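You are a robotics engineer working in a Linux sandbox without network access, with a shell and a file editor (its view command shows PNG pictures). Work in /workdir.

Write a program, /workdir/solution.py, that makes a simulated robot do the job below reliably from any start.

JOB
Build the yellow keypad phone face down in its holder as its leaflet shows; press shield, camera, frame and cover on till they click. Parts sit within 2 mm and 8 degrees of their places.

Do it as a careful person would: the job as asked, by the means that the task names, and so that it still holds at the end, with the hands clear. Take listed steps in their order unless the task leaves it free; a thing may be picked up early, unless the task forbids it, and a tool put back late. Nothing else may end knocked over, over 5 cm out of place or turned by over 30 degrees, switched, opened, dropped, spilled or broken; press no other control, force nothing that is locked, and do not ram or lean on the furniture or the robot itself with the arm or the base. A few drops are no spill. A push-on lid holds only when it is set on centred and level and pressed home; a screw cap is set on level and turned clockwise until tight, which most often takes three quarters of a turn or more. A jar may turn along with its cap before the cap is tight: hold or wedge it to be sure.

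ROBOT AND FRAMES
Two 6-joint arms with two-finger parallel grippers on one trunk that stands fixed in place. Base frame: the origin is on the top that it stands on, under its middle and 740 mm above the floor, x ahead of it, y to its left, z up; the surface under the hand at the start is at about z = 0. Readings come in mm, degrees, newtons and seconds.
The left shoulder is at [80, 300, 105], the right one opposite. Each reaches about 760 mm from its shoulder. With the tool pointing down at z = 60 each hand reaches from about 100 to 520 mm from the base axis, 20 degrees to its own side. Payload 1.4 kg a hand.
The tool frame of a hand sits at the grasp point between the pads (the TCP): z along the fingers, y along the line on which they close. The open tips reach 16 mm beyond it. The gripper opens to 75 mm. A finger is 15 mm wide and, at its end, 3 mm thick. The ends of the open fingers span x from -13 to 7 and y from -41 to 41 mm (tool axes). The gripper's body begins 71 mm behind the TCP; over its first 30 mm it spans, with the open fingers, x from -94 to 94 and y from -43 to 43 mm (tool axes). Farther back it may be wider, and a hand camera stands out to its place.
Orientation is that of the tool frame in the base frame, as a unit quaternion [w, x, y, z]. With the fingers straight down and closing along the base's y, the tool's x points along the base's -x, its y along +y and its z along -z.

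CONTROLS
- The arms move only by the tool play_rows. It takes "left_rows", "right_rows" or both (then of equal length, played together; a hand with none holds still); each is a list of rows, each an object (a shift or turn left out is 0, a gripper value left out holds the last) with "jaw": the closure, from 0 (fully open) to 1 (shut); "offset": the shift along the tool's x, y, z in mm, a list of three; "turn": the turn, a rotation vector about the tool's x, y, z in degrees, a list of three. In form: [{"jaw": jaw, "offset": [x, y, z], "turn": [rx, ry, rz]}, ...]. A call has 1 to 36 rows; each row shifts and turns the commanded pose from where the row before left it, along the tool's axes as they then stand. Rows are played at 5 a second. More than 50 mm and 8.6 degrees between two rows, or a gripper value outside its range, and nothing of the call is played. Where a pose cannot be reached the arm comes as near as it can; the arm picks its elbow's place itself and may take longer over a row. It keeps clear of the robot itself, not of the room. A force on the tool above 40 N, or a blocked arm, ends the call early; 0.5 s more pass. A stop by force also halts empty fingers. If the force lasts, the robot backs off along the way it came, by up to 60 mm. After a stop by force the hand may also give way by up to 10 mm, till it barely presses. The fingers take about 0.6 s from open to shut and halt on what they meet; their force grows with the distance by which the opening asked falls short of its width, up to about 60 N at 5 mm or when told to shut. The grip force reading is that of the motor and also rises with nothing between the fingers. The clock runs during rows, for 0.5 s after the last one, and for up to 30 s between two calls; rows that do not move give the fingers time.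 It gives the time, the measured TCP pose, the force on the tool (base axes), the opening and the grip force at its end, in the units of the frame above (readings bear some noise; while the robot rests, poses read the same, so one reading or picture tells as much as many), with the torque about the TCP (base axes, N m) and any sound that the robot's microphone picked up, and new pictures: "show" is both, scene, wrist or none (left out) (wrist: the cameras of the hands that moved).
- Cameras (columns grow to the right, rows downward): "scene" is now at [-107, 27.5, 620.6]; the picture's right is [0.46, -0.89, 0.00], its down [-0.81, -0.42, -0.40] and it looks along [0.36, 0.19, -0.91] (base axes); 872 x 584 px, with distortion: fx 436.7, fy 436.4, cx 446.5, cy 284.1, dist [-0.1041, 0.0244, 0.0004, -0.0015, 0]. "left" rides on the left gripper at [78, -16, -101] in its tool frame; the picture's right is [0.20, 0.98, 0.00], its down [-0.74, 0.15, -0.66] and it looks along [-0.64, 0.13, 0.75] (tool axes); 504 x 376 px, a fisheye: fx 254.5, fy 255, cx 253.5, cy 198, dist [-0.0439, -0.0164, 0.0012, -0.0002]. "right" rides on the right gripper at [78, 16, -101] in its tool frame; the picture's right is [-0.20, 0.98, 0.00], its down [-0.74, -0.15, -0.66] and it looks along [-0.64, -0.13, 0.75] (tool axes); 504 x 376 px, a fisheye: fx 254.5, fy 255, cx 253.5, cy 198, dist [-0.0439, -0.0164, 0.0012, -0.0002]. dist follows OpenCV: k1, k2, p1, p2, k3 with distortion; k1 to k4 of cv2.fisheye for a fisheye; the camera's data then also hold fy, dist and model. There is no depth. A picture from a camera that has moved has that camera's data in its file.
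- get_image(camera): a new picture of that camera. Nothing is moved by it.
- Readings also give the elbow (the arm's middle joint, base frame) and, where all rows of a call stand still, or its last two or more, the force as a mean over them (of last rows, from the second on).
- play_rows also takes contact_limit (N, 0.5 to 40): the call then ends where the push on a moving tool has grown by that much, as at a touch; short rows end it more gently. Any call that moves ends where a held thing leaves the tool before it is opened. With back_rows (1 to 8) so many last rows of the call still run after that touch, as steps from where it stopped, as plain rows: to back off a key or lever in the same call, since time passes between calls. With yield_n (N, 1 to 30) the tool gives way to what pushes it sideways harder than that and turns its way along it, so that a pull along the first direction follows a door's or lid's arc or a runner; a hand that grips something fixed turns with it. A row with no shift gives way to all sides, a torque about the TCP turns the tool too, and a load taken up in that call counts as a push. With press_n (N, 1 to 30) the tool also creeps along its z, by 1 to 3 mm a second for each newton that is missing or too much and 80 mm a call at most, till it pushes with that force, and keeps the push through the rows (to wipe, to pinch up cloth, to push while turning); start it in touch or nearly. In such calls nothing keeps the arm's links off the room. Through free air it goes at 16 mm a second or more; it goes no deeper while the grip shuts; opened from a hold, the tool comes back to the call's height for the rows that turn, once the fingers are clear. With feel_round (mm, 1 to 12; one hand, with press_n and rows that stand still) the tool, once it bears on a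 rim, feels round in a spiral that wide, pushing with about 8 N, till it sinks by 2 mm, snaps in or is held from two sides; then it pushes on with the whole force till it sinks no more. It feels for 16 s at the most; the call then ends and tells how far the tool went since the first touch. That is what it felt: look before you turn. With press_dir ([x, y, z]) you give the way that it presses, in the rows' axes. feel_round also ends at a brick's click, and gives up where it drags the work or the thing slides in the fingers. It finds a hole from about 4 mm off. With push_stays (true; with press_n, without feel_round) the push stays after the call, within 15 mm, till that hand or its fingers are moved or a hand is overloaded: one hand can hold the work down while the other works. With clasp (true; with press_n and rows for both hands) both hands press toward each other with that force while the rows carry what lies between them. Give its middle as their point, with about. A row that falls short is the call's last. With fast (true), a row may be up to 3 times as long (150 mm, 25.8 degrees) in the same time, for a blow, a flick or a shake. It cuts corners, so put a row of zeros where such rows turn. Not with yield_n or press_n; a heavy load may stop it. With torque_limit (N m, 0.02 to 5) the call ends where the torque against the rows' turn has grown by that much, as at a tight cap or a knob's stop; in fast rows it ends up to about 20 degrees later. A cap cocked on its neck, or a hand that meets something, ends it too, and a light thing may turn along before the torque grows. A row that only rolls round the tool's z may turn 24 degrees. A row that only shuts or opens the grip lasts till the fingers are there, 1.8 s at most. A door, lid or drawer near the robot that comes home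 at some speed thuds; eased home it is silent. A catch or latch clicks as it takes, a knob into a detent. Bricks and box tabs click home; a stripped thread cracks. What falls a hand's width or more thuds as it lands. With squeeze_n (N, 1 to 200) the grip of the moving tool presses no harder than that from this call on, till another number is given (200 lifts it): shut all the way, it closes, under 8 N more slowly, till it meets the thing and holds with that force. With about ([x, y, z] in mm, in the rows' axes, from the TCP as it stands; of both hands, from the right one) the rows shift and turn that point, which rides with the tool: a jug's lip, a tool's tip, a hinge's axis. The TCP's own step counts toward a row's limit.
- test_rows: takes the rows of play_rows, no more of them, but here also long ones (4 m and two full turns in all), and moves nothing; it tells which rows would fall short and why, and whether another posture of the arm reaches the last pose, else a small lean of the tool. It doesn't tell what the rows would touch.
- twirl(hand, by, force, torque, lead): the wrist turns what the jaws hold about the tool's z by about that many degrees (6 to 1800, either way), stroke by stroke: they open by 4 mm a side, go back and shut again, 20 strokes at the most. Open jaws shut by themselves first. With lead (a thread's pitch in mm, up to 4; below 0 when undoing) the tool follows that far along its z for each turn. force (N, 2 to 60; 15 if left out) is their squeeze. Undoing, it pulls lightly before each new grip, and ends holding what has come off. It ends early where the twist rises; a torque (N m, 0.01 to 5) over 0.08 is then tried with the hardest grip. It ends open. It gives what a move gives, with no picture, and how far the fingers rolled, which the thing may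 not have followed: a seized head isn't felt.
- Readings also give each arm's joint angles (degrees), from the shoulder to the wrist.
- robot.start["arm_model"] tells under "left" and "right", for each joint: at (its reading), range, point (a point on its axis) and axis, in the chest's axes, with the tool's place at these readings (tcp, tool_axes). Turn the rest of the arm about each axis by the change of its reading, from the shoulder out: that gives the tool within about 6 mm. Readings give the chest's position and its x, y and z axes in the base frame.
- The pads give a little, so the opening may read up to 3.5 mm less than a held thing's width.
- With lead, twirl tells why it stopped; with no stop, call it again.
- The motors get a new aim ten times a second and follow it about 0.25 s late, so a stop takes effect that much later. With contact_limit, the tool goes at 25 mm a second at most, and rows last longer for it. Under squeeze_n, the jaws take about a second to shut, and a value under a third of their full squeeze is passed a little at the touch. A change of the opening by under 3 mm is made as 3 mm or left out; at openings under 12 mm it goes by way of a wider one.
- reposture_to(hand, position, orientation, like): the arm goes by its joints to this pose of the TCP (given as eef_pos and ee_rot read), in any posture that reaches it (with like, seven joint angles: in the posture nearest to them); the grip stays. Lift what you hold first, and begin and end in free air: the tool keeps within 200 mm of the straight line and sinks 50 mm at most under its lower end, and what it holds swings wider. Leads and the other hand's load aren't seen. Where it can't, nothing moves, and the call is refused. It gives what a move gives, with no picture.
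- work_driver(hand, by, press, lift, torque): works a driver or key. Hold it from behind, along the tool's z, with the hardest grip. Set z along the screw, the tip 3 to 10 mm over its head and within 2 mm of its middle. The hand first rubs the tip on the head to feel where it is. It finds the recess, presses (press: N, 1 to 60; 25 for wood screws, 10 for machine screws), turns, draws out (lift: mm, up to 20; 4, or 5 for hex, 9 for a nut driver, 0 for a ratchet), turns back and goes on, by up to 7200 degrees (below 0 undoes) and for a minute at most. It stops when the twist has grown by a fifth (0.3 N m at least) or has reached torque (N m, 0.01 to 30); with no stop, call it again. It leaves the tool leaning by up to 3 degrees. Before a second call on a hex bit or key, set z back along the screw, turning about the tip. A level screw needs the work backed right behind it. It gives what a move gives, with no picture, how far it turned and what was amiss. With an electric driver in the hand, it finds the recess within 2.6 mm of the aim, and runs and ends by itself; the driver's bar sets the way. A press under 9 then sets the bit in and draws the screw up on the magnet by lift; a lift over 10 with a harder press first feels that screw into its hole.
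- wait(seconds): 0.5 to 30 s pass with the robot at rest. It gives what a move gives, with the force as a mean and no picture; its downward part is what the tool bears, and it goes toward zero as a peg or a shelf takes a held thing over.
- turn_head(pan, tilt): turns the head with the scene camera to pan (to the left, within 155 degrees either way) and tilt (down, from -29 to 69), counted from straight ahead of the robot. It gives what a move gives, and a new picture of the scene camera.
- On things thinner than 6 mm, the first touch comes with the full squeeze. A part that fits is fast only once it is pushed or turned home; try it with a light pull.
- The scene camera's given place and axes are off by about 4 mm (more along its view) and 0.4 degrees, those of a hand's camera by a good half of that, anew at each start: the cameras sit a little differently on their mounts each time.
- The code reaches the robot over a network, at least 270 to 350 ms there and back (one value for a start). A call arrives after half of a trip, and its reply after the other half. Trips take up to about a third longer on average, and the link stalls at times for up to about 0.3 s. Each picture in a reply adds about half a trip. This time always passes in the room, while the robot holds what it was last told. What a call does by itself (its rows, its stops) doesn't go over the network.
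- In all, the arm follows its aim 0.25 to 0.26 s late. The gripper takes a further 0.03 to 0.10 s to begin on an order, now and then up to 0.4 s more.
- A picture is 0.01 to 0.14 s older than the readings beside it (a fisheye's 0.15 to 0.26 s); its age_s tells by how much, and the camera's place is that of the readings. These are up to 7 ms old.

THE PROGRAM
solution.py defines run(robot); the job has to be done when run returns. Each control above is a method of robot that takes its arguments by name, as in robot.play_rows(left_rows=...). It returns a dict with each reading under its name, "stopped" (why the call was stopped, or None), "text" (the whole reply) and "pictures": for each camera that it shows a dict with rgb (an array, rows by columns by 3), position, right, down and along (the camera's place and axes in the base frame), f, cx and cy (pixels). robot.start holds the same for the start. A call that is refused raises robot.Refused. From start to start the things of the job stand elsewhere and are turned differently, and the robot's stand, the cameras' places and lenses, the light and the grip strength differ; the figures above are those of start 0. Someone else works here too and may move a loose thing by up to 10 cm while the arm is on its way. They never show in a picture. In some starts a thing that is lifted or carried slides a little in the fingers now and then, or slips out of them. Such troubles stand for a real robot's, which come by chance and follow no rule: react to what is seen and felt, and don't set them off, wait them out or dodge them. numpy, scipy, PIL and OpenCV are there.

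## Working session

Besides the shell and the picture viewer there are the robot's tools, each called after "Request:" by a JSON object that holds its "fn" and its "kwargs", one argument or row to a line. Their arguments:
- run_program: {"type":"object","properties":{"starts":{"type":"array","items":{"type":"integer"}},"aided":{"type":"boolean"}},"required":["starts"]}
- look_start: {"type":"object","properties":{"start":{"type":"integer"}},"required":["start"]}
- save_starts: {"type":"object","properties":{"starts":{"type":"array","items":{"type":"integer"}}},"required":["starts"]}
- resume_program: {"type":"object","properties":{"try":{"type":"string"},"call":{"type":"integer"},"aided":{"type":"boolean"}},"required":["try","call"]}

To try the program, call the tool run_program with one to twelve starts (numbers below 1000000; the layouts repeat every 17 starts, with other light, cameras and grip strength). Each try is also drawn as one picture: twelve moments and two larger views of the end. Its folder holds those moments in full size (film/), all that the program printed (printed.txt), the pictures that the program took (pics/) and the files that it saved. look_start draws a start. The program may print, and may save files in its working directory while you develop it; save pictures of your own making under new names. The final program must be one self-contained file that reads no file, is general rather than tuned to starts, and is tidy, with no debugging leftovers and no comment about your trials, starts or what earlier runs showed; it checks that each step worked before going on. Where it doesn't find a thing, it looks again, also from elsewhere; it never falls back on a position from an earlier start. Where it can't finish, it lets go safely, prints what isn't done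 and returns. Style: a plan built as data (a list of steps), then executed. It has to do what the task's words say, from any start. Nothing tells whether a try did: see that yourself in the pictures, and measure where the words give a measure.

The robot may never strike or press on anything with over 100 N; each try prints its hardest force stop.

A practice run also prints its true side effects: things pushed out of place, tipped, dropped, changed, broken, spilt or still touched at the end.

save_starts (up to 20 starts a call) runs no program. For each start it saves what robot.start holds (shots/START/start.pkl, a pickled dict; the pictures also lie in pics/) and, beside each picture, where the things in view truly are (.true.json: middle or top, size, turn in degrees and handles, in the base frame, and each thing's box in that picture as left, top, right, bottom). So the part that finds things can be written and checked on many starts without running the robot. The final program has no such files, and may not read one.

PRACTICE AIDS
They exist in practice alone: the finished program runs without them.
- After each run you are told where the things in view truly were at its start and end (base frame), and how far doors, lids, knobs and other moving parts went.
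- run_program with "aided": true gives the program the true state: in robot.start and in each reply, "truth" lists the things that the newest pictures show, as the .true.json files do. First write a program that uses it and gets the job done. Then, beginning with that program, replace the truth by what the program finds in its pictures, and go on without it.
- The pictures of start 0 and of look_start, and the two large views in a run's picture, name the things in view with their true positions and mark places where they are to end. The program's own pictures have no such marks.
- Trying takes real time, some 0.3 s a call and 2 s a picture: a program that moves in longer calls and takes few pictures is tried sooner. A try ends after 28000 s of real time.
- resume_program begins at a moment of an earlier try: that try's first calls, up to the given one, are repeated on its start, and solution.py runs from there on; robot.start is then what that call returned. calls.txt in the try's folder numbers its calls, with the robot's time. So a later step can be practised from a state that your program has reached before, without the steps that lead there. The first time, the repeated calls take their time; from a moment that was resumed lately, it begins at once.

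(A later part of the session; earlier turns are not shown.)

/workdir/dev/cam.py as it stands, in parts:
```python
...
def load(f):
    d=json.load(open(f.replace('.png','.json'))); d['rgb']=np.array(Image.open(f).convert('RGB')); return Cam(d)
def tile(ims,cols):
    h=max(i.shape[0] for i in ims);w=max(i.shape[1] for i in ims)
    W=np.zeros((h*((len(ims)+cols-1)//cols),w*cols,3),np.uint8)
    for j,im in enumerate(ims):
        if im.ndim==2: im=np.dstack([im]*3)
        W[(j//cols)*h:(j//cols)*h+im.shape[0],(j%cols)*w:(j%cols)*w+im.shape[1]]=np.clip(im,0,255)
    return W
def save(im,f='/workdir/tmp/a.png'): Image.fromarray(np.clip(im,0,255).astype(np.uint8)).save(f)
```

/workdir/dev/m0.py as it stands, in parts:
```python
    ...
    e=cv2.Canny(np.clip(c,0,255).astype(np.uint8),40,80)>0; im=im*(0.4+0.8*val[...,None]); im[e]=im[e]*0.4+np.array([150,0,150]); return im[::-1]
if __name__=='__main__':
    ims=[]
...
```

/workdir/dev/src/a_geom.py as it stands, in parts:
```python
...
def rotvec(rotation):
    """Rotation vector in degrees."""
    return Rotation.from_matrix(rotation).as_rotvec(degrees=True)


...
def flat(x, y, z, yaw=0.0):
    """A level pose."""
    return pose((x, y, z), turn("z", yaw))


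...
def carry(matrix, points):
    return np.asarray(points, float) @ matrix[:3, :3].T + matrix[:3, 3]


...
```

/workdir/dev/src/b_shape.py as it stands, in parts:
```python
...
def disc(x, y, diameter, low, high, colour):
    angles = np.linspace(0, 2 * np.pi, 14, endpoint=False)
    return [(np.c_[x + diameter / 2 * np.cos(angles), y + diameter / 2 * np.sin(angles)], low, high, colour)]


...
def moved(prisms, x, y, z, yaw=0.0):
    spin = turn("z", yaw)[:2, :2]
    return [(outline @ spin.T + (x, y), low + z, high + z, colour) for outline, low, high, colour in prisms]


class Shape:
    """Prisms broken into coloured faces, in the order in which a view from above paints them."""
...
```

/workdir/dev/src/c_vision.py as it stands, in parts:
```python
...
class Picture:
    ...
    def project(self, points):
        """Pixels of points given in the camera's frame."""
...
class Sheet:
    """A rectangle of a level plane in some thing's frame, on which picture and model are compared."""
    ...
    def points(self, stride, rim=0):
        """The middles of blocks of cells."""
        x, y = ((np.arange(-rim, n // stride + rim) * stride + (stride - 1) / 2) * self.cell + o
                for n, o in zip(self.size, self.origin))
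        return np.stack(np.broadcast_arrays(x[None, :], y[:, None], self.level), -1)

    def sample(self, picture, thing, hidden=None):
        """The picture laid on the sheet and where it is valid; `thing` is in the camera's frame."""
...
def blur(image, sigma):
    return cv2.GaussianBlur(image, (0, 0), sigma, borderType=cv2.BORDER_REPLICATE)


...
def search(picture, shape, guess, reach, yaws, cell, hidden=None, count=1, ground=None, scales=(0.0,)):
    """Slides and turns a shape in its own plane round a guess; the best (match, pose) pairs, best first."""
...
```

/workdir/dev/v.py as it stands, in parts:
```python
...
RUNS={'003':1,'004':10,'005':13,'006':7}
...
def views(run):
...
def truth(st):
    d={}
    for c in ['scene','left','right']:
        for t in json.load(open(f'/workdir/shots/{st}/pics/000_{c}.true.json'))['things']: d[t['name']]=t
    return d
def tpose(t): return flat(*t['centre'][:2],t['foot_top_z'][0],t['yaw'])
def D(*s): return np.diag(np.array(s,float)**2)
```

View /workdir/tmp/a.png

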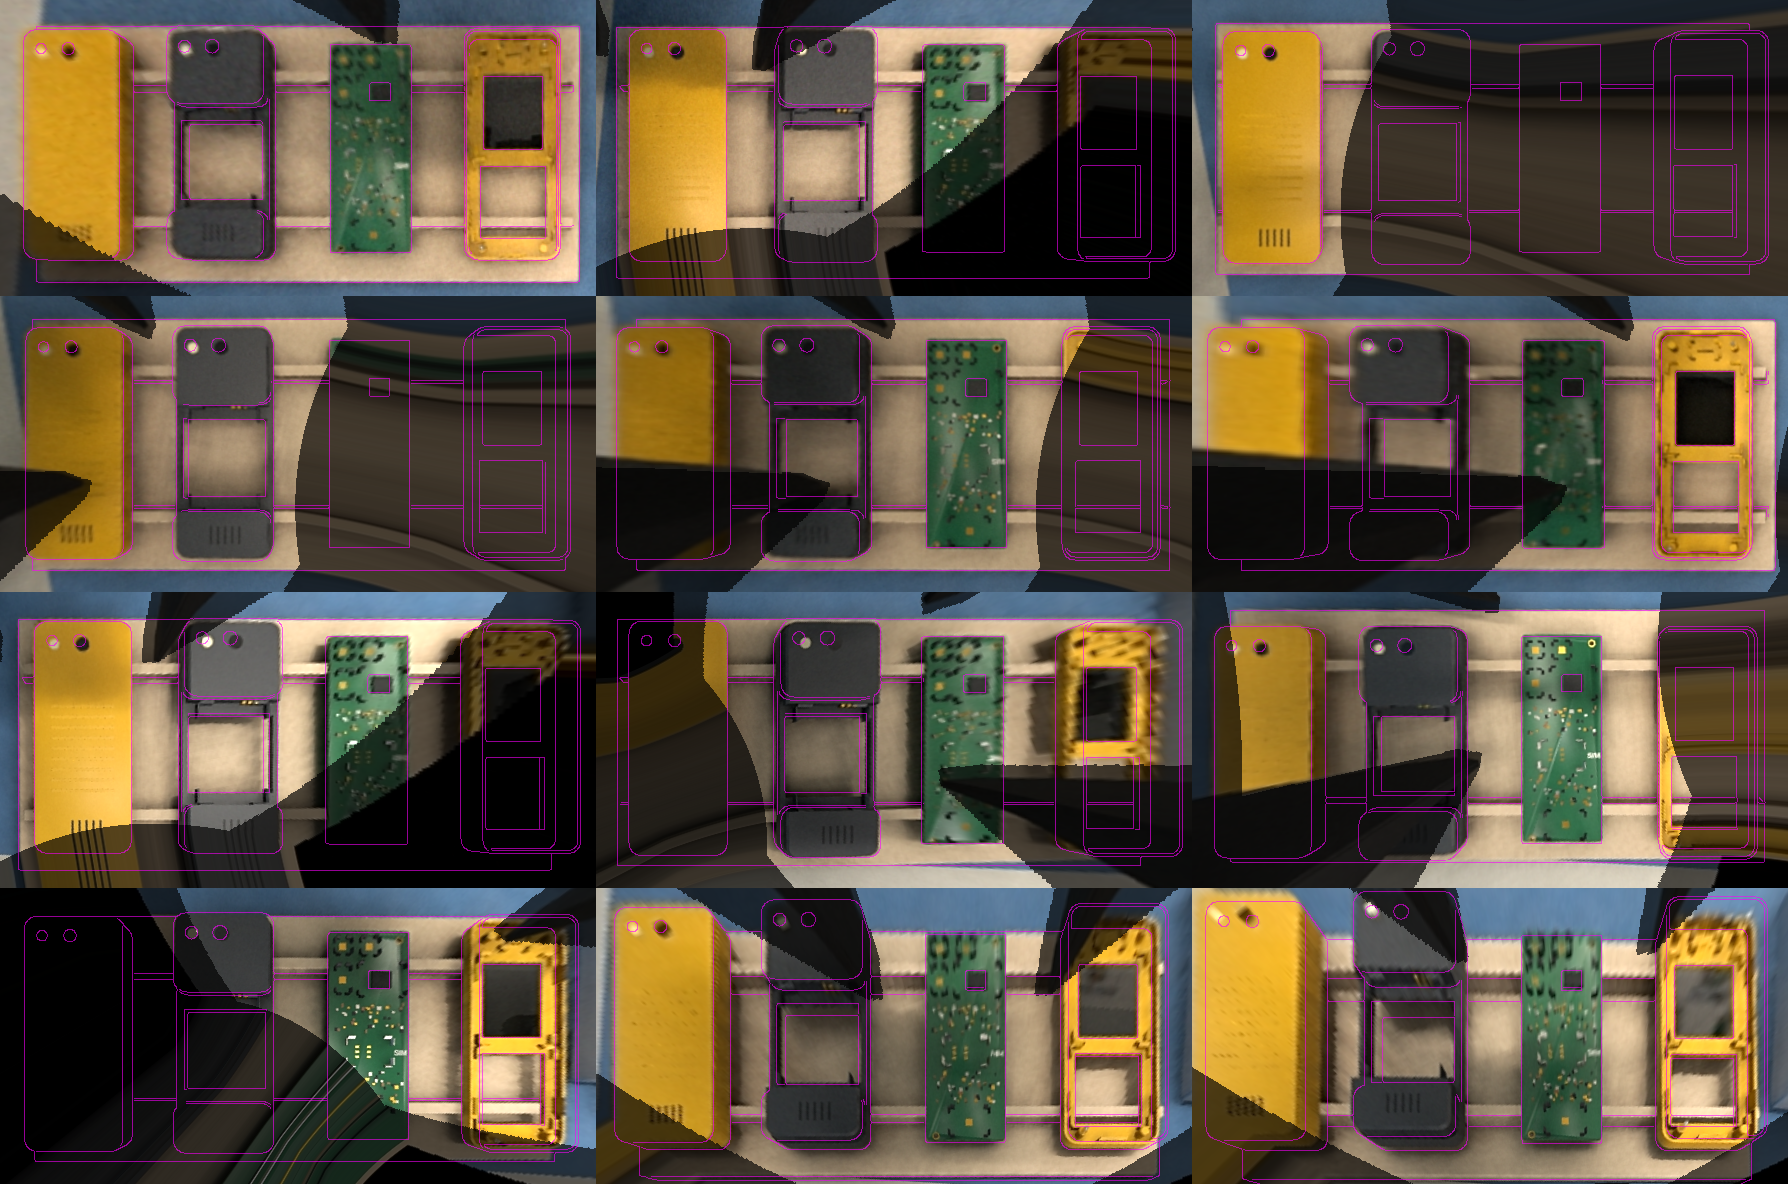

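```bash
cd /workdir/dev; cat > mos.py <<'E'
from v import *
def mosaic(items,low,high,level,cell=0.125,maxang=45,sharp=0.0,az=None):
    sh=Sheet(np.array(low,float),np.array(high,float),level,cell); acc=0;ws=1e-9
    for p,T in items:
        im,val=sh.sample(p,T); eye=inv(T)[:3,3]; P=sh.points(1); d=P-eye; r=np.linalg.norm(d,axis=-1); c=-d[...,2]/r
        w=cv2.erode(val,np.ones((9,9)))*np.clip((c-np.cos(np.radians(maxang)))*8,0,1)*(c*100/r)**3
        if az is not None: w=w*np.clip((d[...,0]*np.cos(np.radians(az))+d[...,1]*np.sin(np.radians(az)))/r-0.35,0,1)
        if w.sum()<1e-3: continue
        g=(im.mean(-1)*w).sum()/w.sum()
        acc=acc+im*w[...,None]*(120/g)**0.7; ws=ws+w
    im=(acc/ws[...,None]).astype(np.float32)
    if sharp: im=im+sharp*(im-blur(im,0.6/cell))
    return sh,im
def grid(sh,im,step=5,over=None):
    im=np.ascontiguousarray(np.clip(im[::-1],0,255).astype(np.uint8)); H,W=im.shape[:2]
    X=lambda x:int(round((x-sh.origin[0])/sh.cell)); Y=lambda y:H-1-int(round((y-sh.origin[1])/sh.cell))
    xs=[x for x in range(-200,200,step) if 0<=X(x)<W]; ys=[y for y in range(-200,200,step) if 0<=Y(y)<H]
    for x in xs:
        for y in ys: cv2.circle(im,(X(x),Y(y)),1 if (x%10 or y%10) else 2,(255,0,255),-1)
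        if x%10==0: cv2.putText(im,str(x),(X(x)-10,12),0,0.4,(255,255,255),1)
    for y in ys:
        if y%10==0: cv2.putText(im,str(y),(0,Y(y)+4),0,0.4,(255,255,255),1)
    for o in over or []:
        cv2.polylines(im,[np.array([[X(a),Y(b)] for a,b in o[0]],np.int32)],True,(0,255,255),1)
    return im
E
cat > m1.py <<'E'
from m0 import *
from mos import *
rack=box(0,0,340,160,0,6,WOOD)+box(0,44,332,6,6,13,np.multiply(WOOD,1.1))+box(0,-44,332,6,6,13,np.multiply(WOOD,1.1))
HR=Shape(rack+moved(shell,129,0,13)+moved(board,43,0,13)+moved(frame,-43,0,13)+moved(cover,-129,0,13),15)
S={'shell':(Shape(shell,1.5),129),'board':(Shape(board,1.2),43),'frame':(Shape(frame,7),-43),'cover':(Shape(cover,7),-129)}
items={k:[] for k in S}; items['rack']=[]
for run in('003','004','005'):
    T=truth(RUNS[run]); W=tpose(T['front shell'])@flat(-129,0,-13)
    for p in views(run):
        if p.side!='left' or p.tag not in('cover','frame','board','shell','circuit board','front shell') and not p.tag.startswith('L'): continue
        g=inv(p.read)@W
        (s,g1),=search(p,HR,g,25,[-4,-2,0,2,4],2.0,ground=(70,110,150))
        g2,H,m,vis=fit(p,HR,g,D(20,20,20,4,4,4),2.0,9,start=g1)
        g3,H,m,vis=fit(p,HR,g,D(20,20,20,4,4,4),1.0,9,start=g2)
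        if m<0.4: continue
        items['rack'].append((p,g3))
        for k,(sh,x) in S.items():
            g=g3@flat(x,0,13); e=inv(g)[:3,3]
            if np.hypot(*e[:2])>1.3*e[2]: continue
            g4,H,m,vis=fit(p,sh,g,D(1,1,1,.3,.3,.3),0.5,9)
            if vis>0.5 and m>0.4: items[k].append((p,g4))
print({k:len(v) for k,v in items.items()})
pickle.dump(items,open('items1.pkl','wb'))
save(tile([grid(*mosaic(items[k],(-32,-70),(32,70),z,0.11,32,1.0)) for k,z in(('shell',2),('board',1.4),('frame',7))],3))
E
python3 m1.py
```

```text
{'shell': 12, 'board': 31, 'frame': 26, 'cover': 16, 'rack': 54}
```

View /workdir/tmp/a.png

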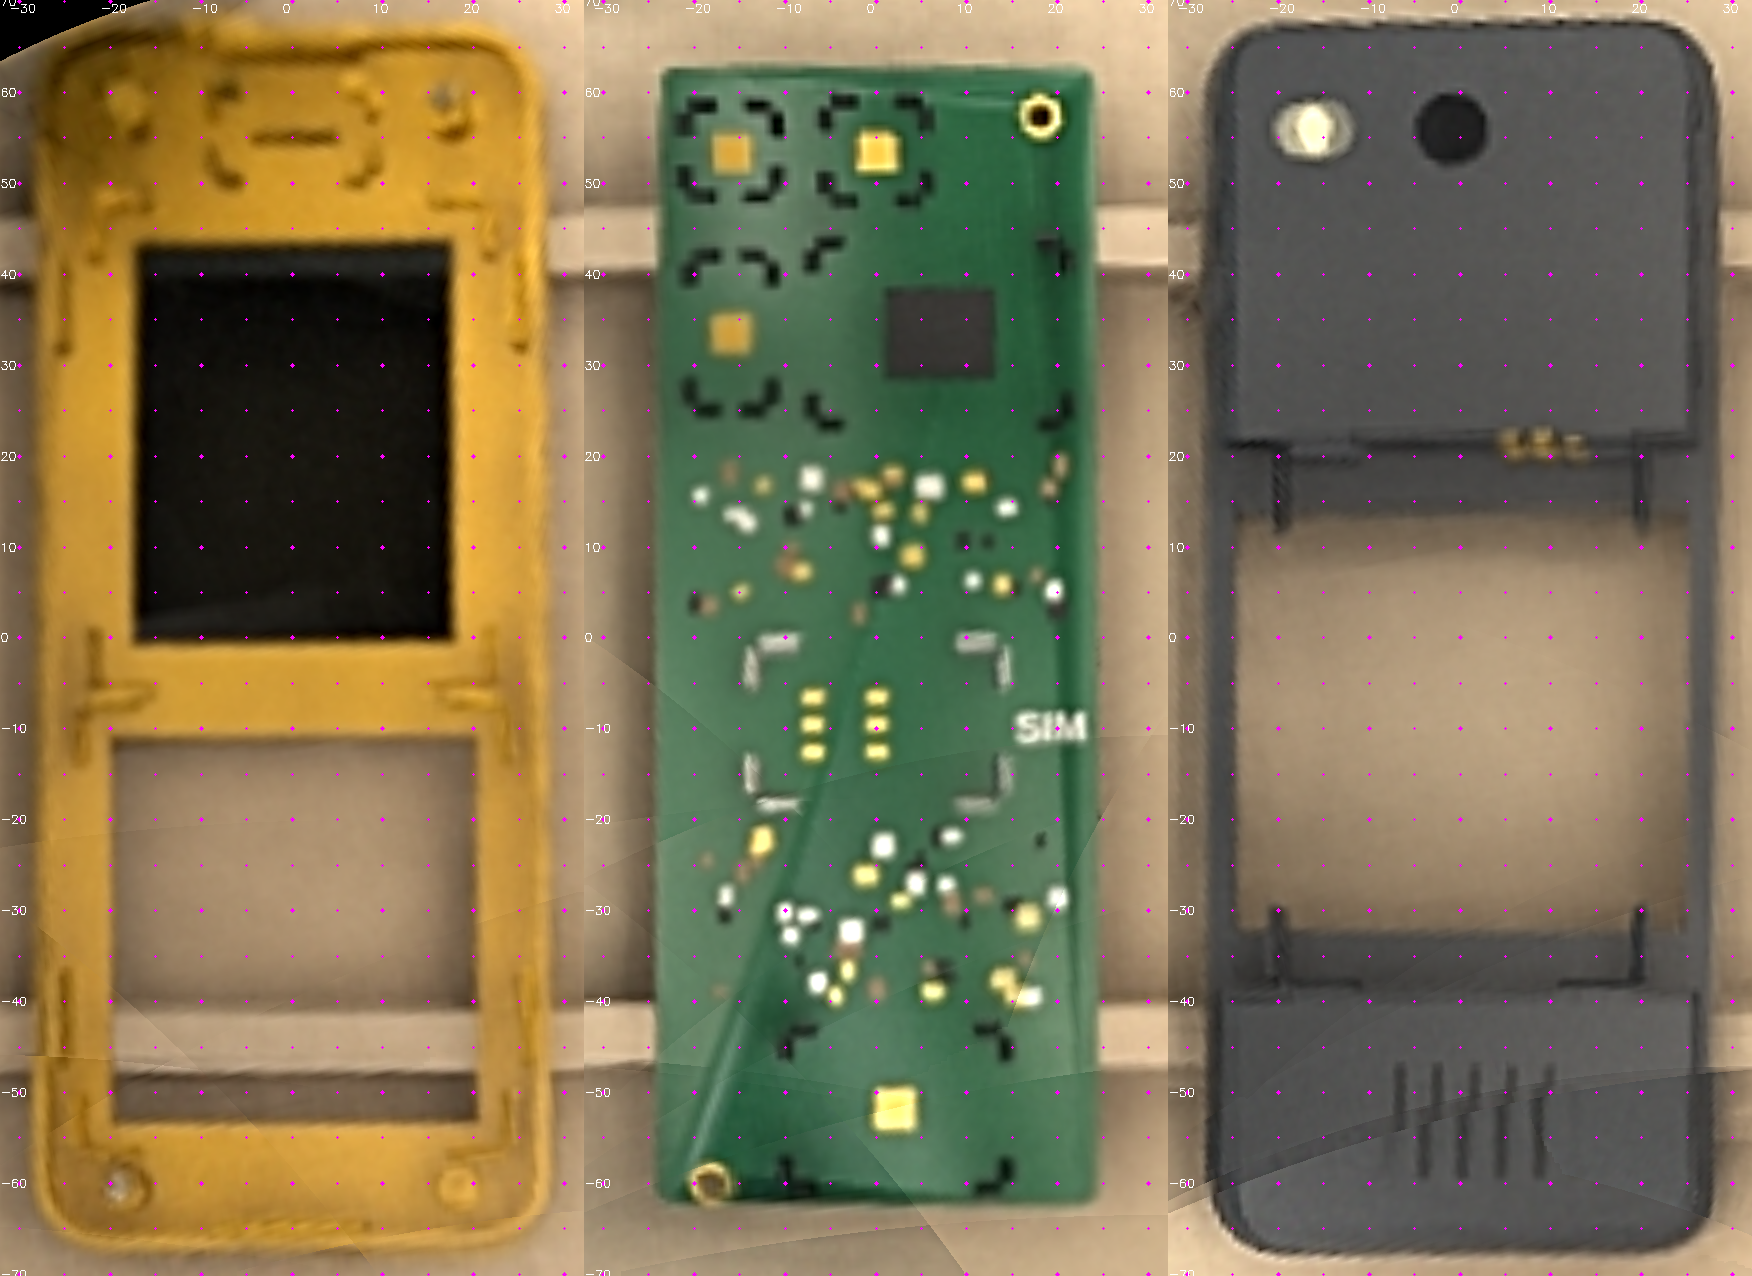

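```bash
cd /workdir/dev; cat > m2.py <<'E'
from mos import *
items=pickle.load(open('items1.pkl','rb'))
def zoom(p,T,c,w,h,cell):
    """virtual pinhole view aimed at point c of the part"""
    X=carry(T,np.array(c,float)); z=X/np.linalg.norm(X); up=T[:3,2]; x=np.cross(z,up); x/=np.linalg.norm(x); y=np.cross(z,x)
    xs=(np.arange(int(w/cell))-w/cell/2)*cell; ys=(np.arange(int(h/cell))-h/cell/2)*cell
    uv=p.project(X+xs[None,:,None]*x+ys[:,None,None]*y).astype(np.float32)
    im=cv2.remap(p.rgb,uv,None,cv2.INTER_CUBIC); im=im+0.8*(im-blur(im,0.5/cell))
    e=inv(T)[:3,3]-c
    im=np.clip(im*1.15,0,255).astype(np.uint8)
    cv2.putText(im,'%s/%d d%.0f inc%.0f az%.0f'%(p.run,p.i,np.linalg.norm(e),np.degrees(np.arccos(e[2]/np.linalg.norm(e))),np.degrees(np.arctan2(e[1],e[0]))),(2,12),0,0.45,(255,0,255),1)
    return im
def best(items,c,n,lo=35,hi=62,dx=0):
    L=[]
    for p,T in items:
        T=T@flat(dx[0],0,dx[1]) if dx else T
        e=inv(T)[:3,3]-c; d=np.linalg.norm(e); inc=np.degrees(np.arccos(e[2]/d)); uv=p.project(carry(T,np.array(c,float))).astype(int)
        if lo<inc<hi and 25<uv[1]<350 and 20<uv[0]<480 and not p.hidden[uv[1],uv[0]]: L.append((d,p,T))
    L.sort(key=lambda x:x[0]); return [(p,T) for d,p,T in L[:n]]
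if __name__=='__main__':
    ims=[]
    for x,c in ((129,(0,50,3)),(129,(0,-50,3)),(43,(0,45,2)),(-43,(0,15,5)),(-43,(0,-35,5))):
        ims+=[zoom(p,T,c,70,46,0.145) for p,T in best(items['rack'],c,4,dx=(x,13))]
    save(tile(ims,4))
E
python3 m2.py
```

```text
(no output)
```

View /workdir/tmp/a.png

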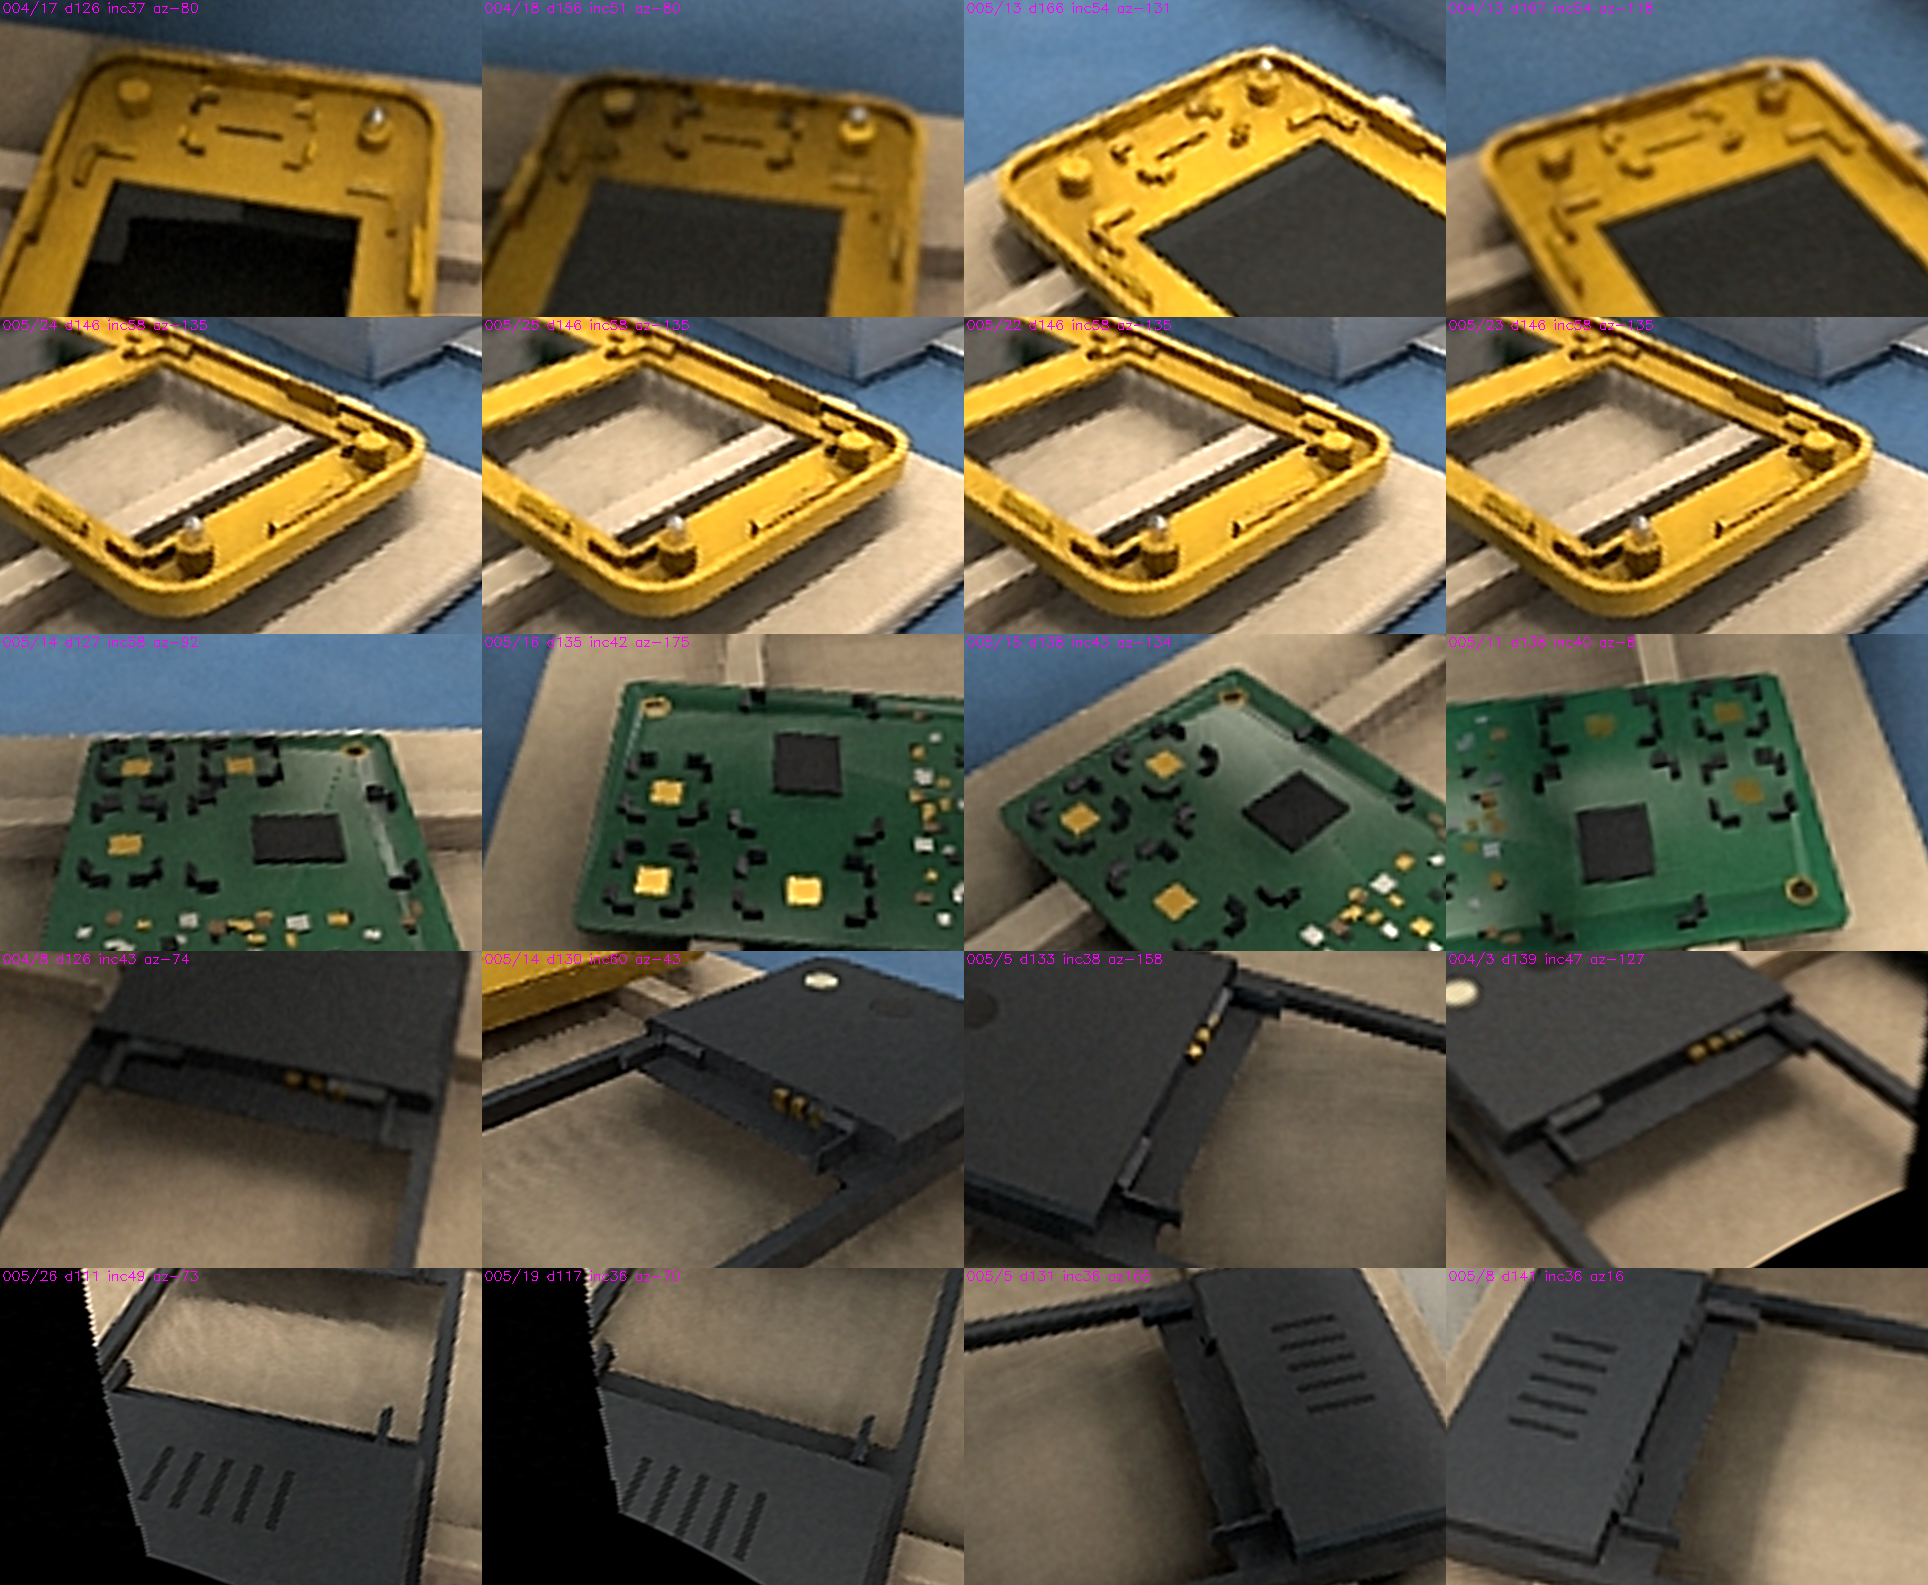

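```bash
cd /workdir/dev; cat > m3.py <<'E'
from m0 import *
from mos import *
WH=(200,200,195); GREY=(150,152,150); RED=(190,45,35); BLUE=(35,75,170); PUR=(100,40,130)
key=box(0,0,45,47,0,5,(165,167,170))
bat=box(0,0,38,56,0,5,(40,125,65))+box(0,26,38,4,5,5,BLK)
ear=box(0,0,16,8,0,4,BLUE)+box(0,0,10,5,4,4,WH)
camr=box(0,0,9,9,0,4,(35,35,38))+disc(0,0,5.5,4,4,(40,50,85))
mot=box(0,0,7,15,0,5,RED)+box(0,0,4,9,5,5,WH)
spk=box(0,0,22,15,0,5,(35,35,35))+disc(0,0,12,5,5,GOLD)+disc(0,0,7,5,5,(50,50,50))
sim=box(0,0,25,15,0,0.8,WH)+box(-7,0,8,12,0.8,0.8,PUR)
small={'key':(key,-35,-90,45,47),'bat':(bat,-35,78,38,56),'ear':(ear,42,-112,16,8),'cam':(camr,42,-37,9,9),'mot':(mot,42,38,7,15),'spk':(spk,42,78,22,15),'sim':(sim,42,116,25,15)}
pr=box(0,0,136,270,0,6,WOOD)
for k,(s,x,y,w,l) in small.items(): pr+=moved(s,x,y,13)+box(x,y,w*.7,l*.7,6,13,WOOD)
for x,y,w,l in((-35,-6,42,52),(42,-75,26,18),(42,0,8,8)): pr+=box(x,y,w*.7,l*.7,6,13,WOOD)
SR=Shape(pr,13)
hold=box(0,0,68,146,0,28,(GREY,(50,75,105)))+box(0,70,16,5,28,28,RED)+box(0,83,20,20,0,3,GREY)+box(0,-83,20,20,0,3,GREY)
HO=Shape(hold,28)
if __name__=='__main__':
    items={'srack':[],'holder':[]}; ims=[]
    for run in('003','004','005','006'):
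        T=truth(RUNS[run]); W=tpose(T['square camera'])@flat(-42,37,-13)
        Hw={'003':flat(350,-30,0,-90),'004':flat(350,150,0,-90),'005':flat(350,150,0,-90),'006':flat(350,-30,0,-90)}[run]
        for p in views(run):
            for key_,shape,Wp in(('srack',SR,W),('holder',HO,Hw)):
                g=inv(p.read)@Wp; e=inv(g)[:3,3]
                if np.hypot(e[0],max(0,abs(e[1])-(80 if key_=='srack' else 30)))>1.0*e[2]: continue
                r=search(p,shape,g,25,[-6,-3,0,3,6],2.0,ground=(70,110,150))
                g2,H,m,vis=fit(p,shape,g,D(20,20,10,3,3,4),2.0,9,start=r[0][1])
                g3,H,m,vis=fit(p,shape,g,D(20,20,10,3,3,4),1.0,9,start=g2)
                g3,H,m,vis=fit(p,shape,g,D(20,20,10,3,3,4),0.6,9,start=g3)
                Ct=Wp@inv(g3)
                if vis<0.3: continue
                if p.i%4==0: print(key_,run,p.i,p.tag,'%.2f %.2f %.2f'%(r[0][0],m,vis),Ct[:3,3]-p.read[:3,3],rotvec(Ct[:3,:3]@p.read[:3,:3].T))
                if m>0.4: items[key_].append((p,g3))
    pickle.dump(items,open('items2.pkl','wb')); print({k:len(v) for k,v in items.items()})
    save(tile([grid(*mosaic(items['srack'],(-72,-140),(72,140),17.5,0.22,35,1.0),10),grid(*mosaic(items['holder'],(-45,-100),(45,100),28,0.157,35,1.0))],2))
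E
python3 m3.py
```

```text
holder 003 0 L0 0.42 0.55 0.74 [ 4.92 -6.86  1.31] [ 0.1  -2.42  1.42]
srack 003 8 R1 0.31 0.75 0.43 [ 0.58 -4.66  6.1 ] [0.77 0.85 0.05]
holder 003 8 R1 0.32 0.74 0.53 [-7.35  7.68 25.48] [-4.43 -0.99 -1.27]
srack 003 12 R5 0.34 0.71 0.42 [ 2.12 -2.64  8.29] [0.46 1.52 0.52]
holder 003 12 R5 0.33 0.85 0.80 [10.2  -3.7  11.86] [0.02 2.56 0.38]
holder 004 20 holder 0.41 0.79 1.00 [ -1.61 -23.87  10.62] [ 0.2   0.73 -2.07]
srack 004 24 bat 0.32 0.76 0.31 [-4.95  5.63  2.2 ] [ 1.54 -1.9  -1.36]
srack 004 28 cam 0.32 0.42 0.64 [-5.31  8.14 -5.97] [ 2.12 -1.13 -4.04]
srack 004 36 key 0.26 0.51 0.60 [ 9.97 -1.68  9.29] [ 2.1  -0.26 -2.67]
srack 005 64 ringer speaker 0.25 0.68 0.39 [-8.49  2.44  2.47] [ 0.88 -1.2   0.67]
srack 005 68 square camera 0.35 0.62 0.66 [-7.3   2.25  1.19] [ 1.26 -0.5   0.45]
srack 005 72 blue earpiece 0.32 0.68 0.82 [-6.44  0.73 -0.58] [ 1.35 -0.93  0.53]
srack 005 76 key 0.34 0.67 0.78 [-5.89 -0.52 -0.18] [ 1.46 -1.28  0.37]
srack 006 0 ringer speaker 0.34 0.77 0.81 [ 1.23 -3.35  4.47] [ 0.63 -0.38  0.95]
srack 006 4 ringer speaker 0.30 0.74 0.35 [-6.14 -1.2   3.94] [-0.22 -0.34  1.45]
srack 006 8 square camera 0.32 0.51 0.78 [ 0.98 -3.99  8.01] [-0.55  0.59  1.41]
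srack 006 16 key 0.26 0.52 0.84 [-0.64 -3.91  3.17] [ 0.22 -0.98  1.34]
srack 006 20 bat 0.33 0.74 0.44 [-5.26 -2.88  4.05] [-0.17 -0.39  1.4 ]
holder 006 28 holder 0.27 0.85 0.55 [ 3.83 -1.41  9.91] [-0.99  1.54  1.26]
holder 006 32 holder 0.37 0.58 0.93 [ -4.48 -11.61  -8.87] [ 3.81 -5.89  2.66]
holder 006 36 holder 0.39 0.71 1.00 [ 5.99 -0.87  7.54] [-0.07 -0.96  1.05]
srack 006 44 dith1 0.30 0.59 0.58 [-2.87  1.68  1.75] [-0.57 -0.37  1.38]
holder 006 44 dith1 0.32 0.87 0.89 [ 6.83  2.03 10.38] [-0.79  1.05  0.99]
srack 006 48 dith1 0.26 0.59 0.55 [-0.98 -0.57  4.77] [-0.08  0.07  1.02]
holder 006 48 dith1 0.29 0.85 0.91 [ 7.73 -2.4  11.15] [0.14 1.43 0.84]
srack 006 52 dith6 0.29 0.59 0.56 [-3.21  0.49  1.79] [-0.48 -0.49  1.4 ]
holder 006 52 dith6 0.32 0.87 0.85 [ 6.    0.21 10.26] [-0.46  0.89  1.02]
srack 006 56 dith6 0.29 0.60 0.56 [-1.4   0.87  0.94] [-0.41 -0.58  1.29]
holder 006 56 dith6 0.31 0.87 0.88 [ 8.63 -1.14 10.41] [0.37 1.06 0.87]
srack 006 60 dith10 0.29 0.59 0.56 [-3.04  0.72  2.04] [-0.43 -0.56  1.42]
holder 006 60 dith10 0.32 0.87 0.85 [ 7.17 -0.87 10.87] [0.11 1.1  0.9 ]
srack 006 64 dith10 0.30 0.60 0.58 [-2.81  1.06  2.08] [-0.36 -0.56  1.43]
holder 006 64 dith10 0.30 0.86 0.88 [ 7.05  0.59 10.49] [-0.34  0.94  1.07]
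holder 006 76 seefing 0.45 0.60 0.97 [17.33 -4.41 12.86] [ 0.78  2.55 -0.26]
holder 006 80 seefing 0.45 0.64 0.97 [ 7.35 -2.72  5.46] [-0.54  0.63  0.84]
{'srack': 72, 'holder': 59}
```

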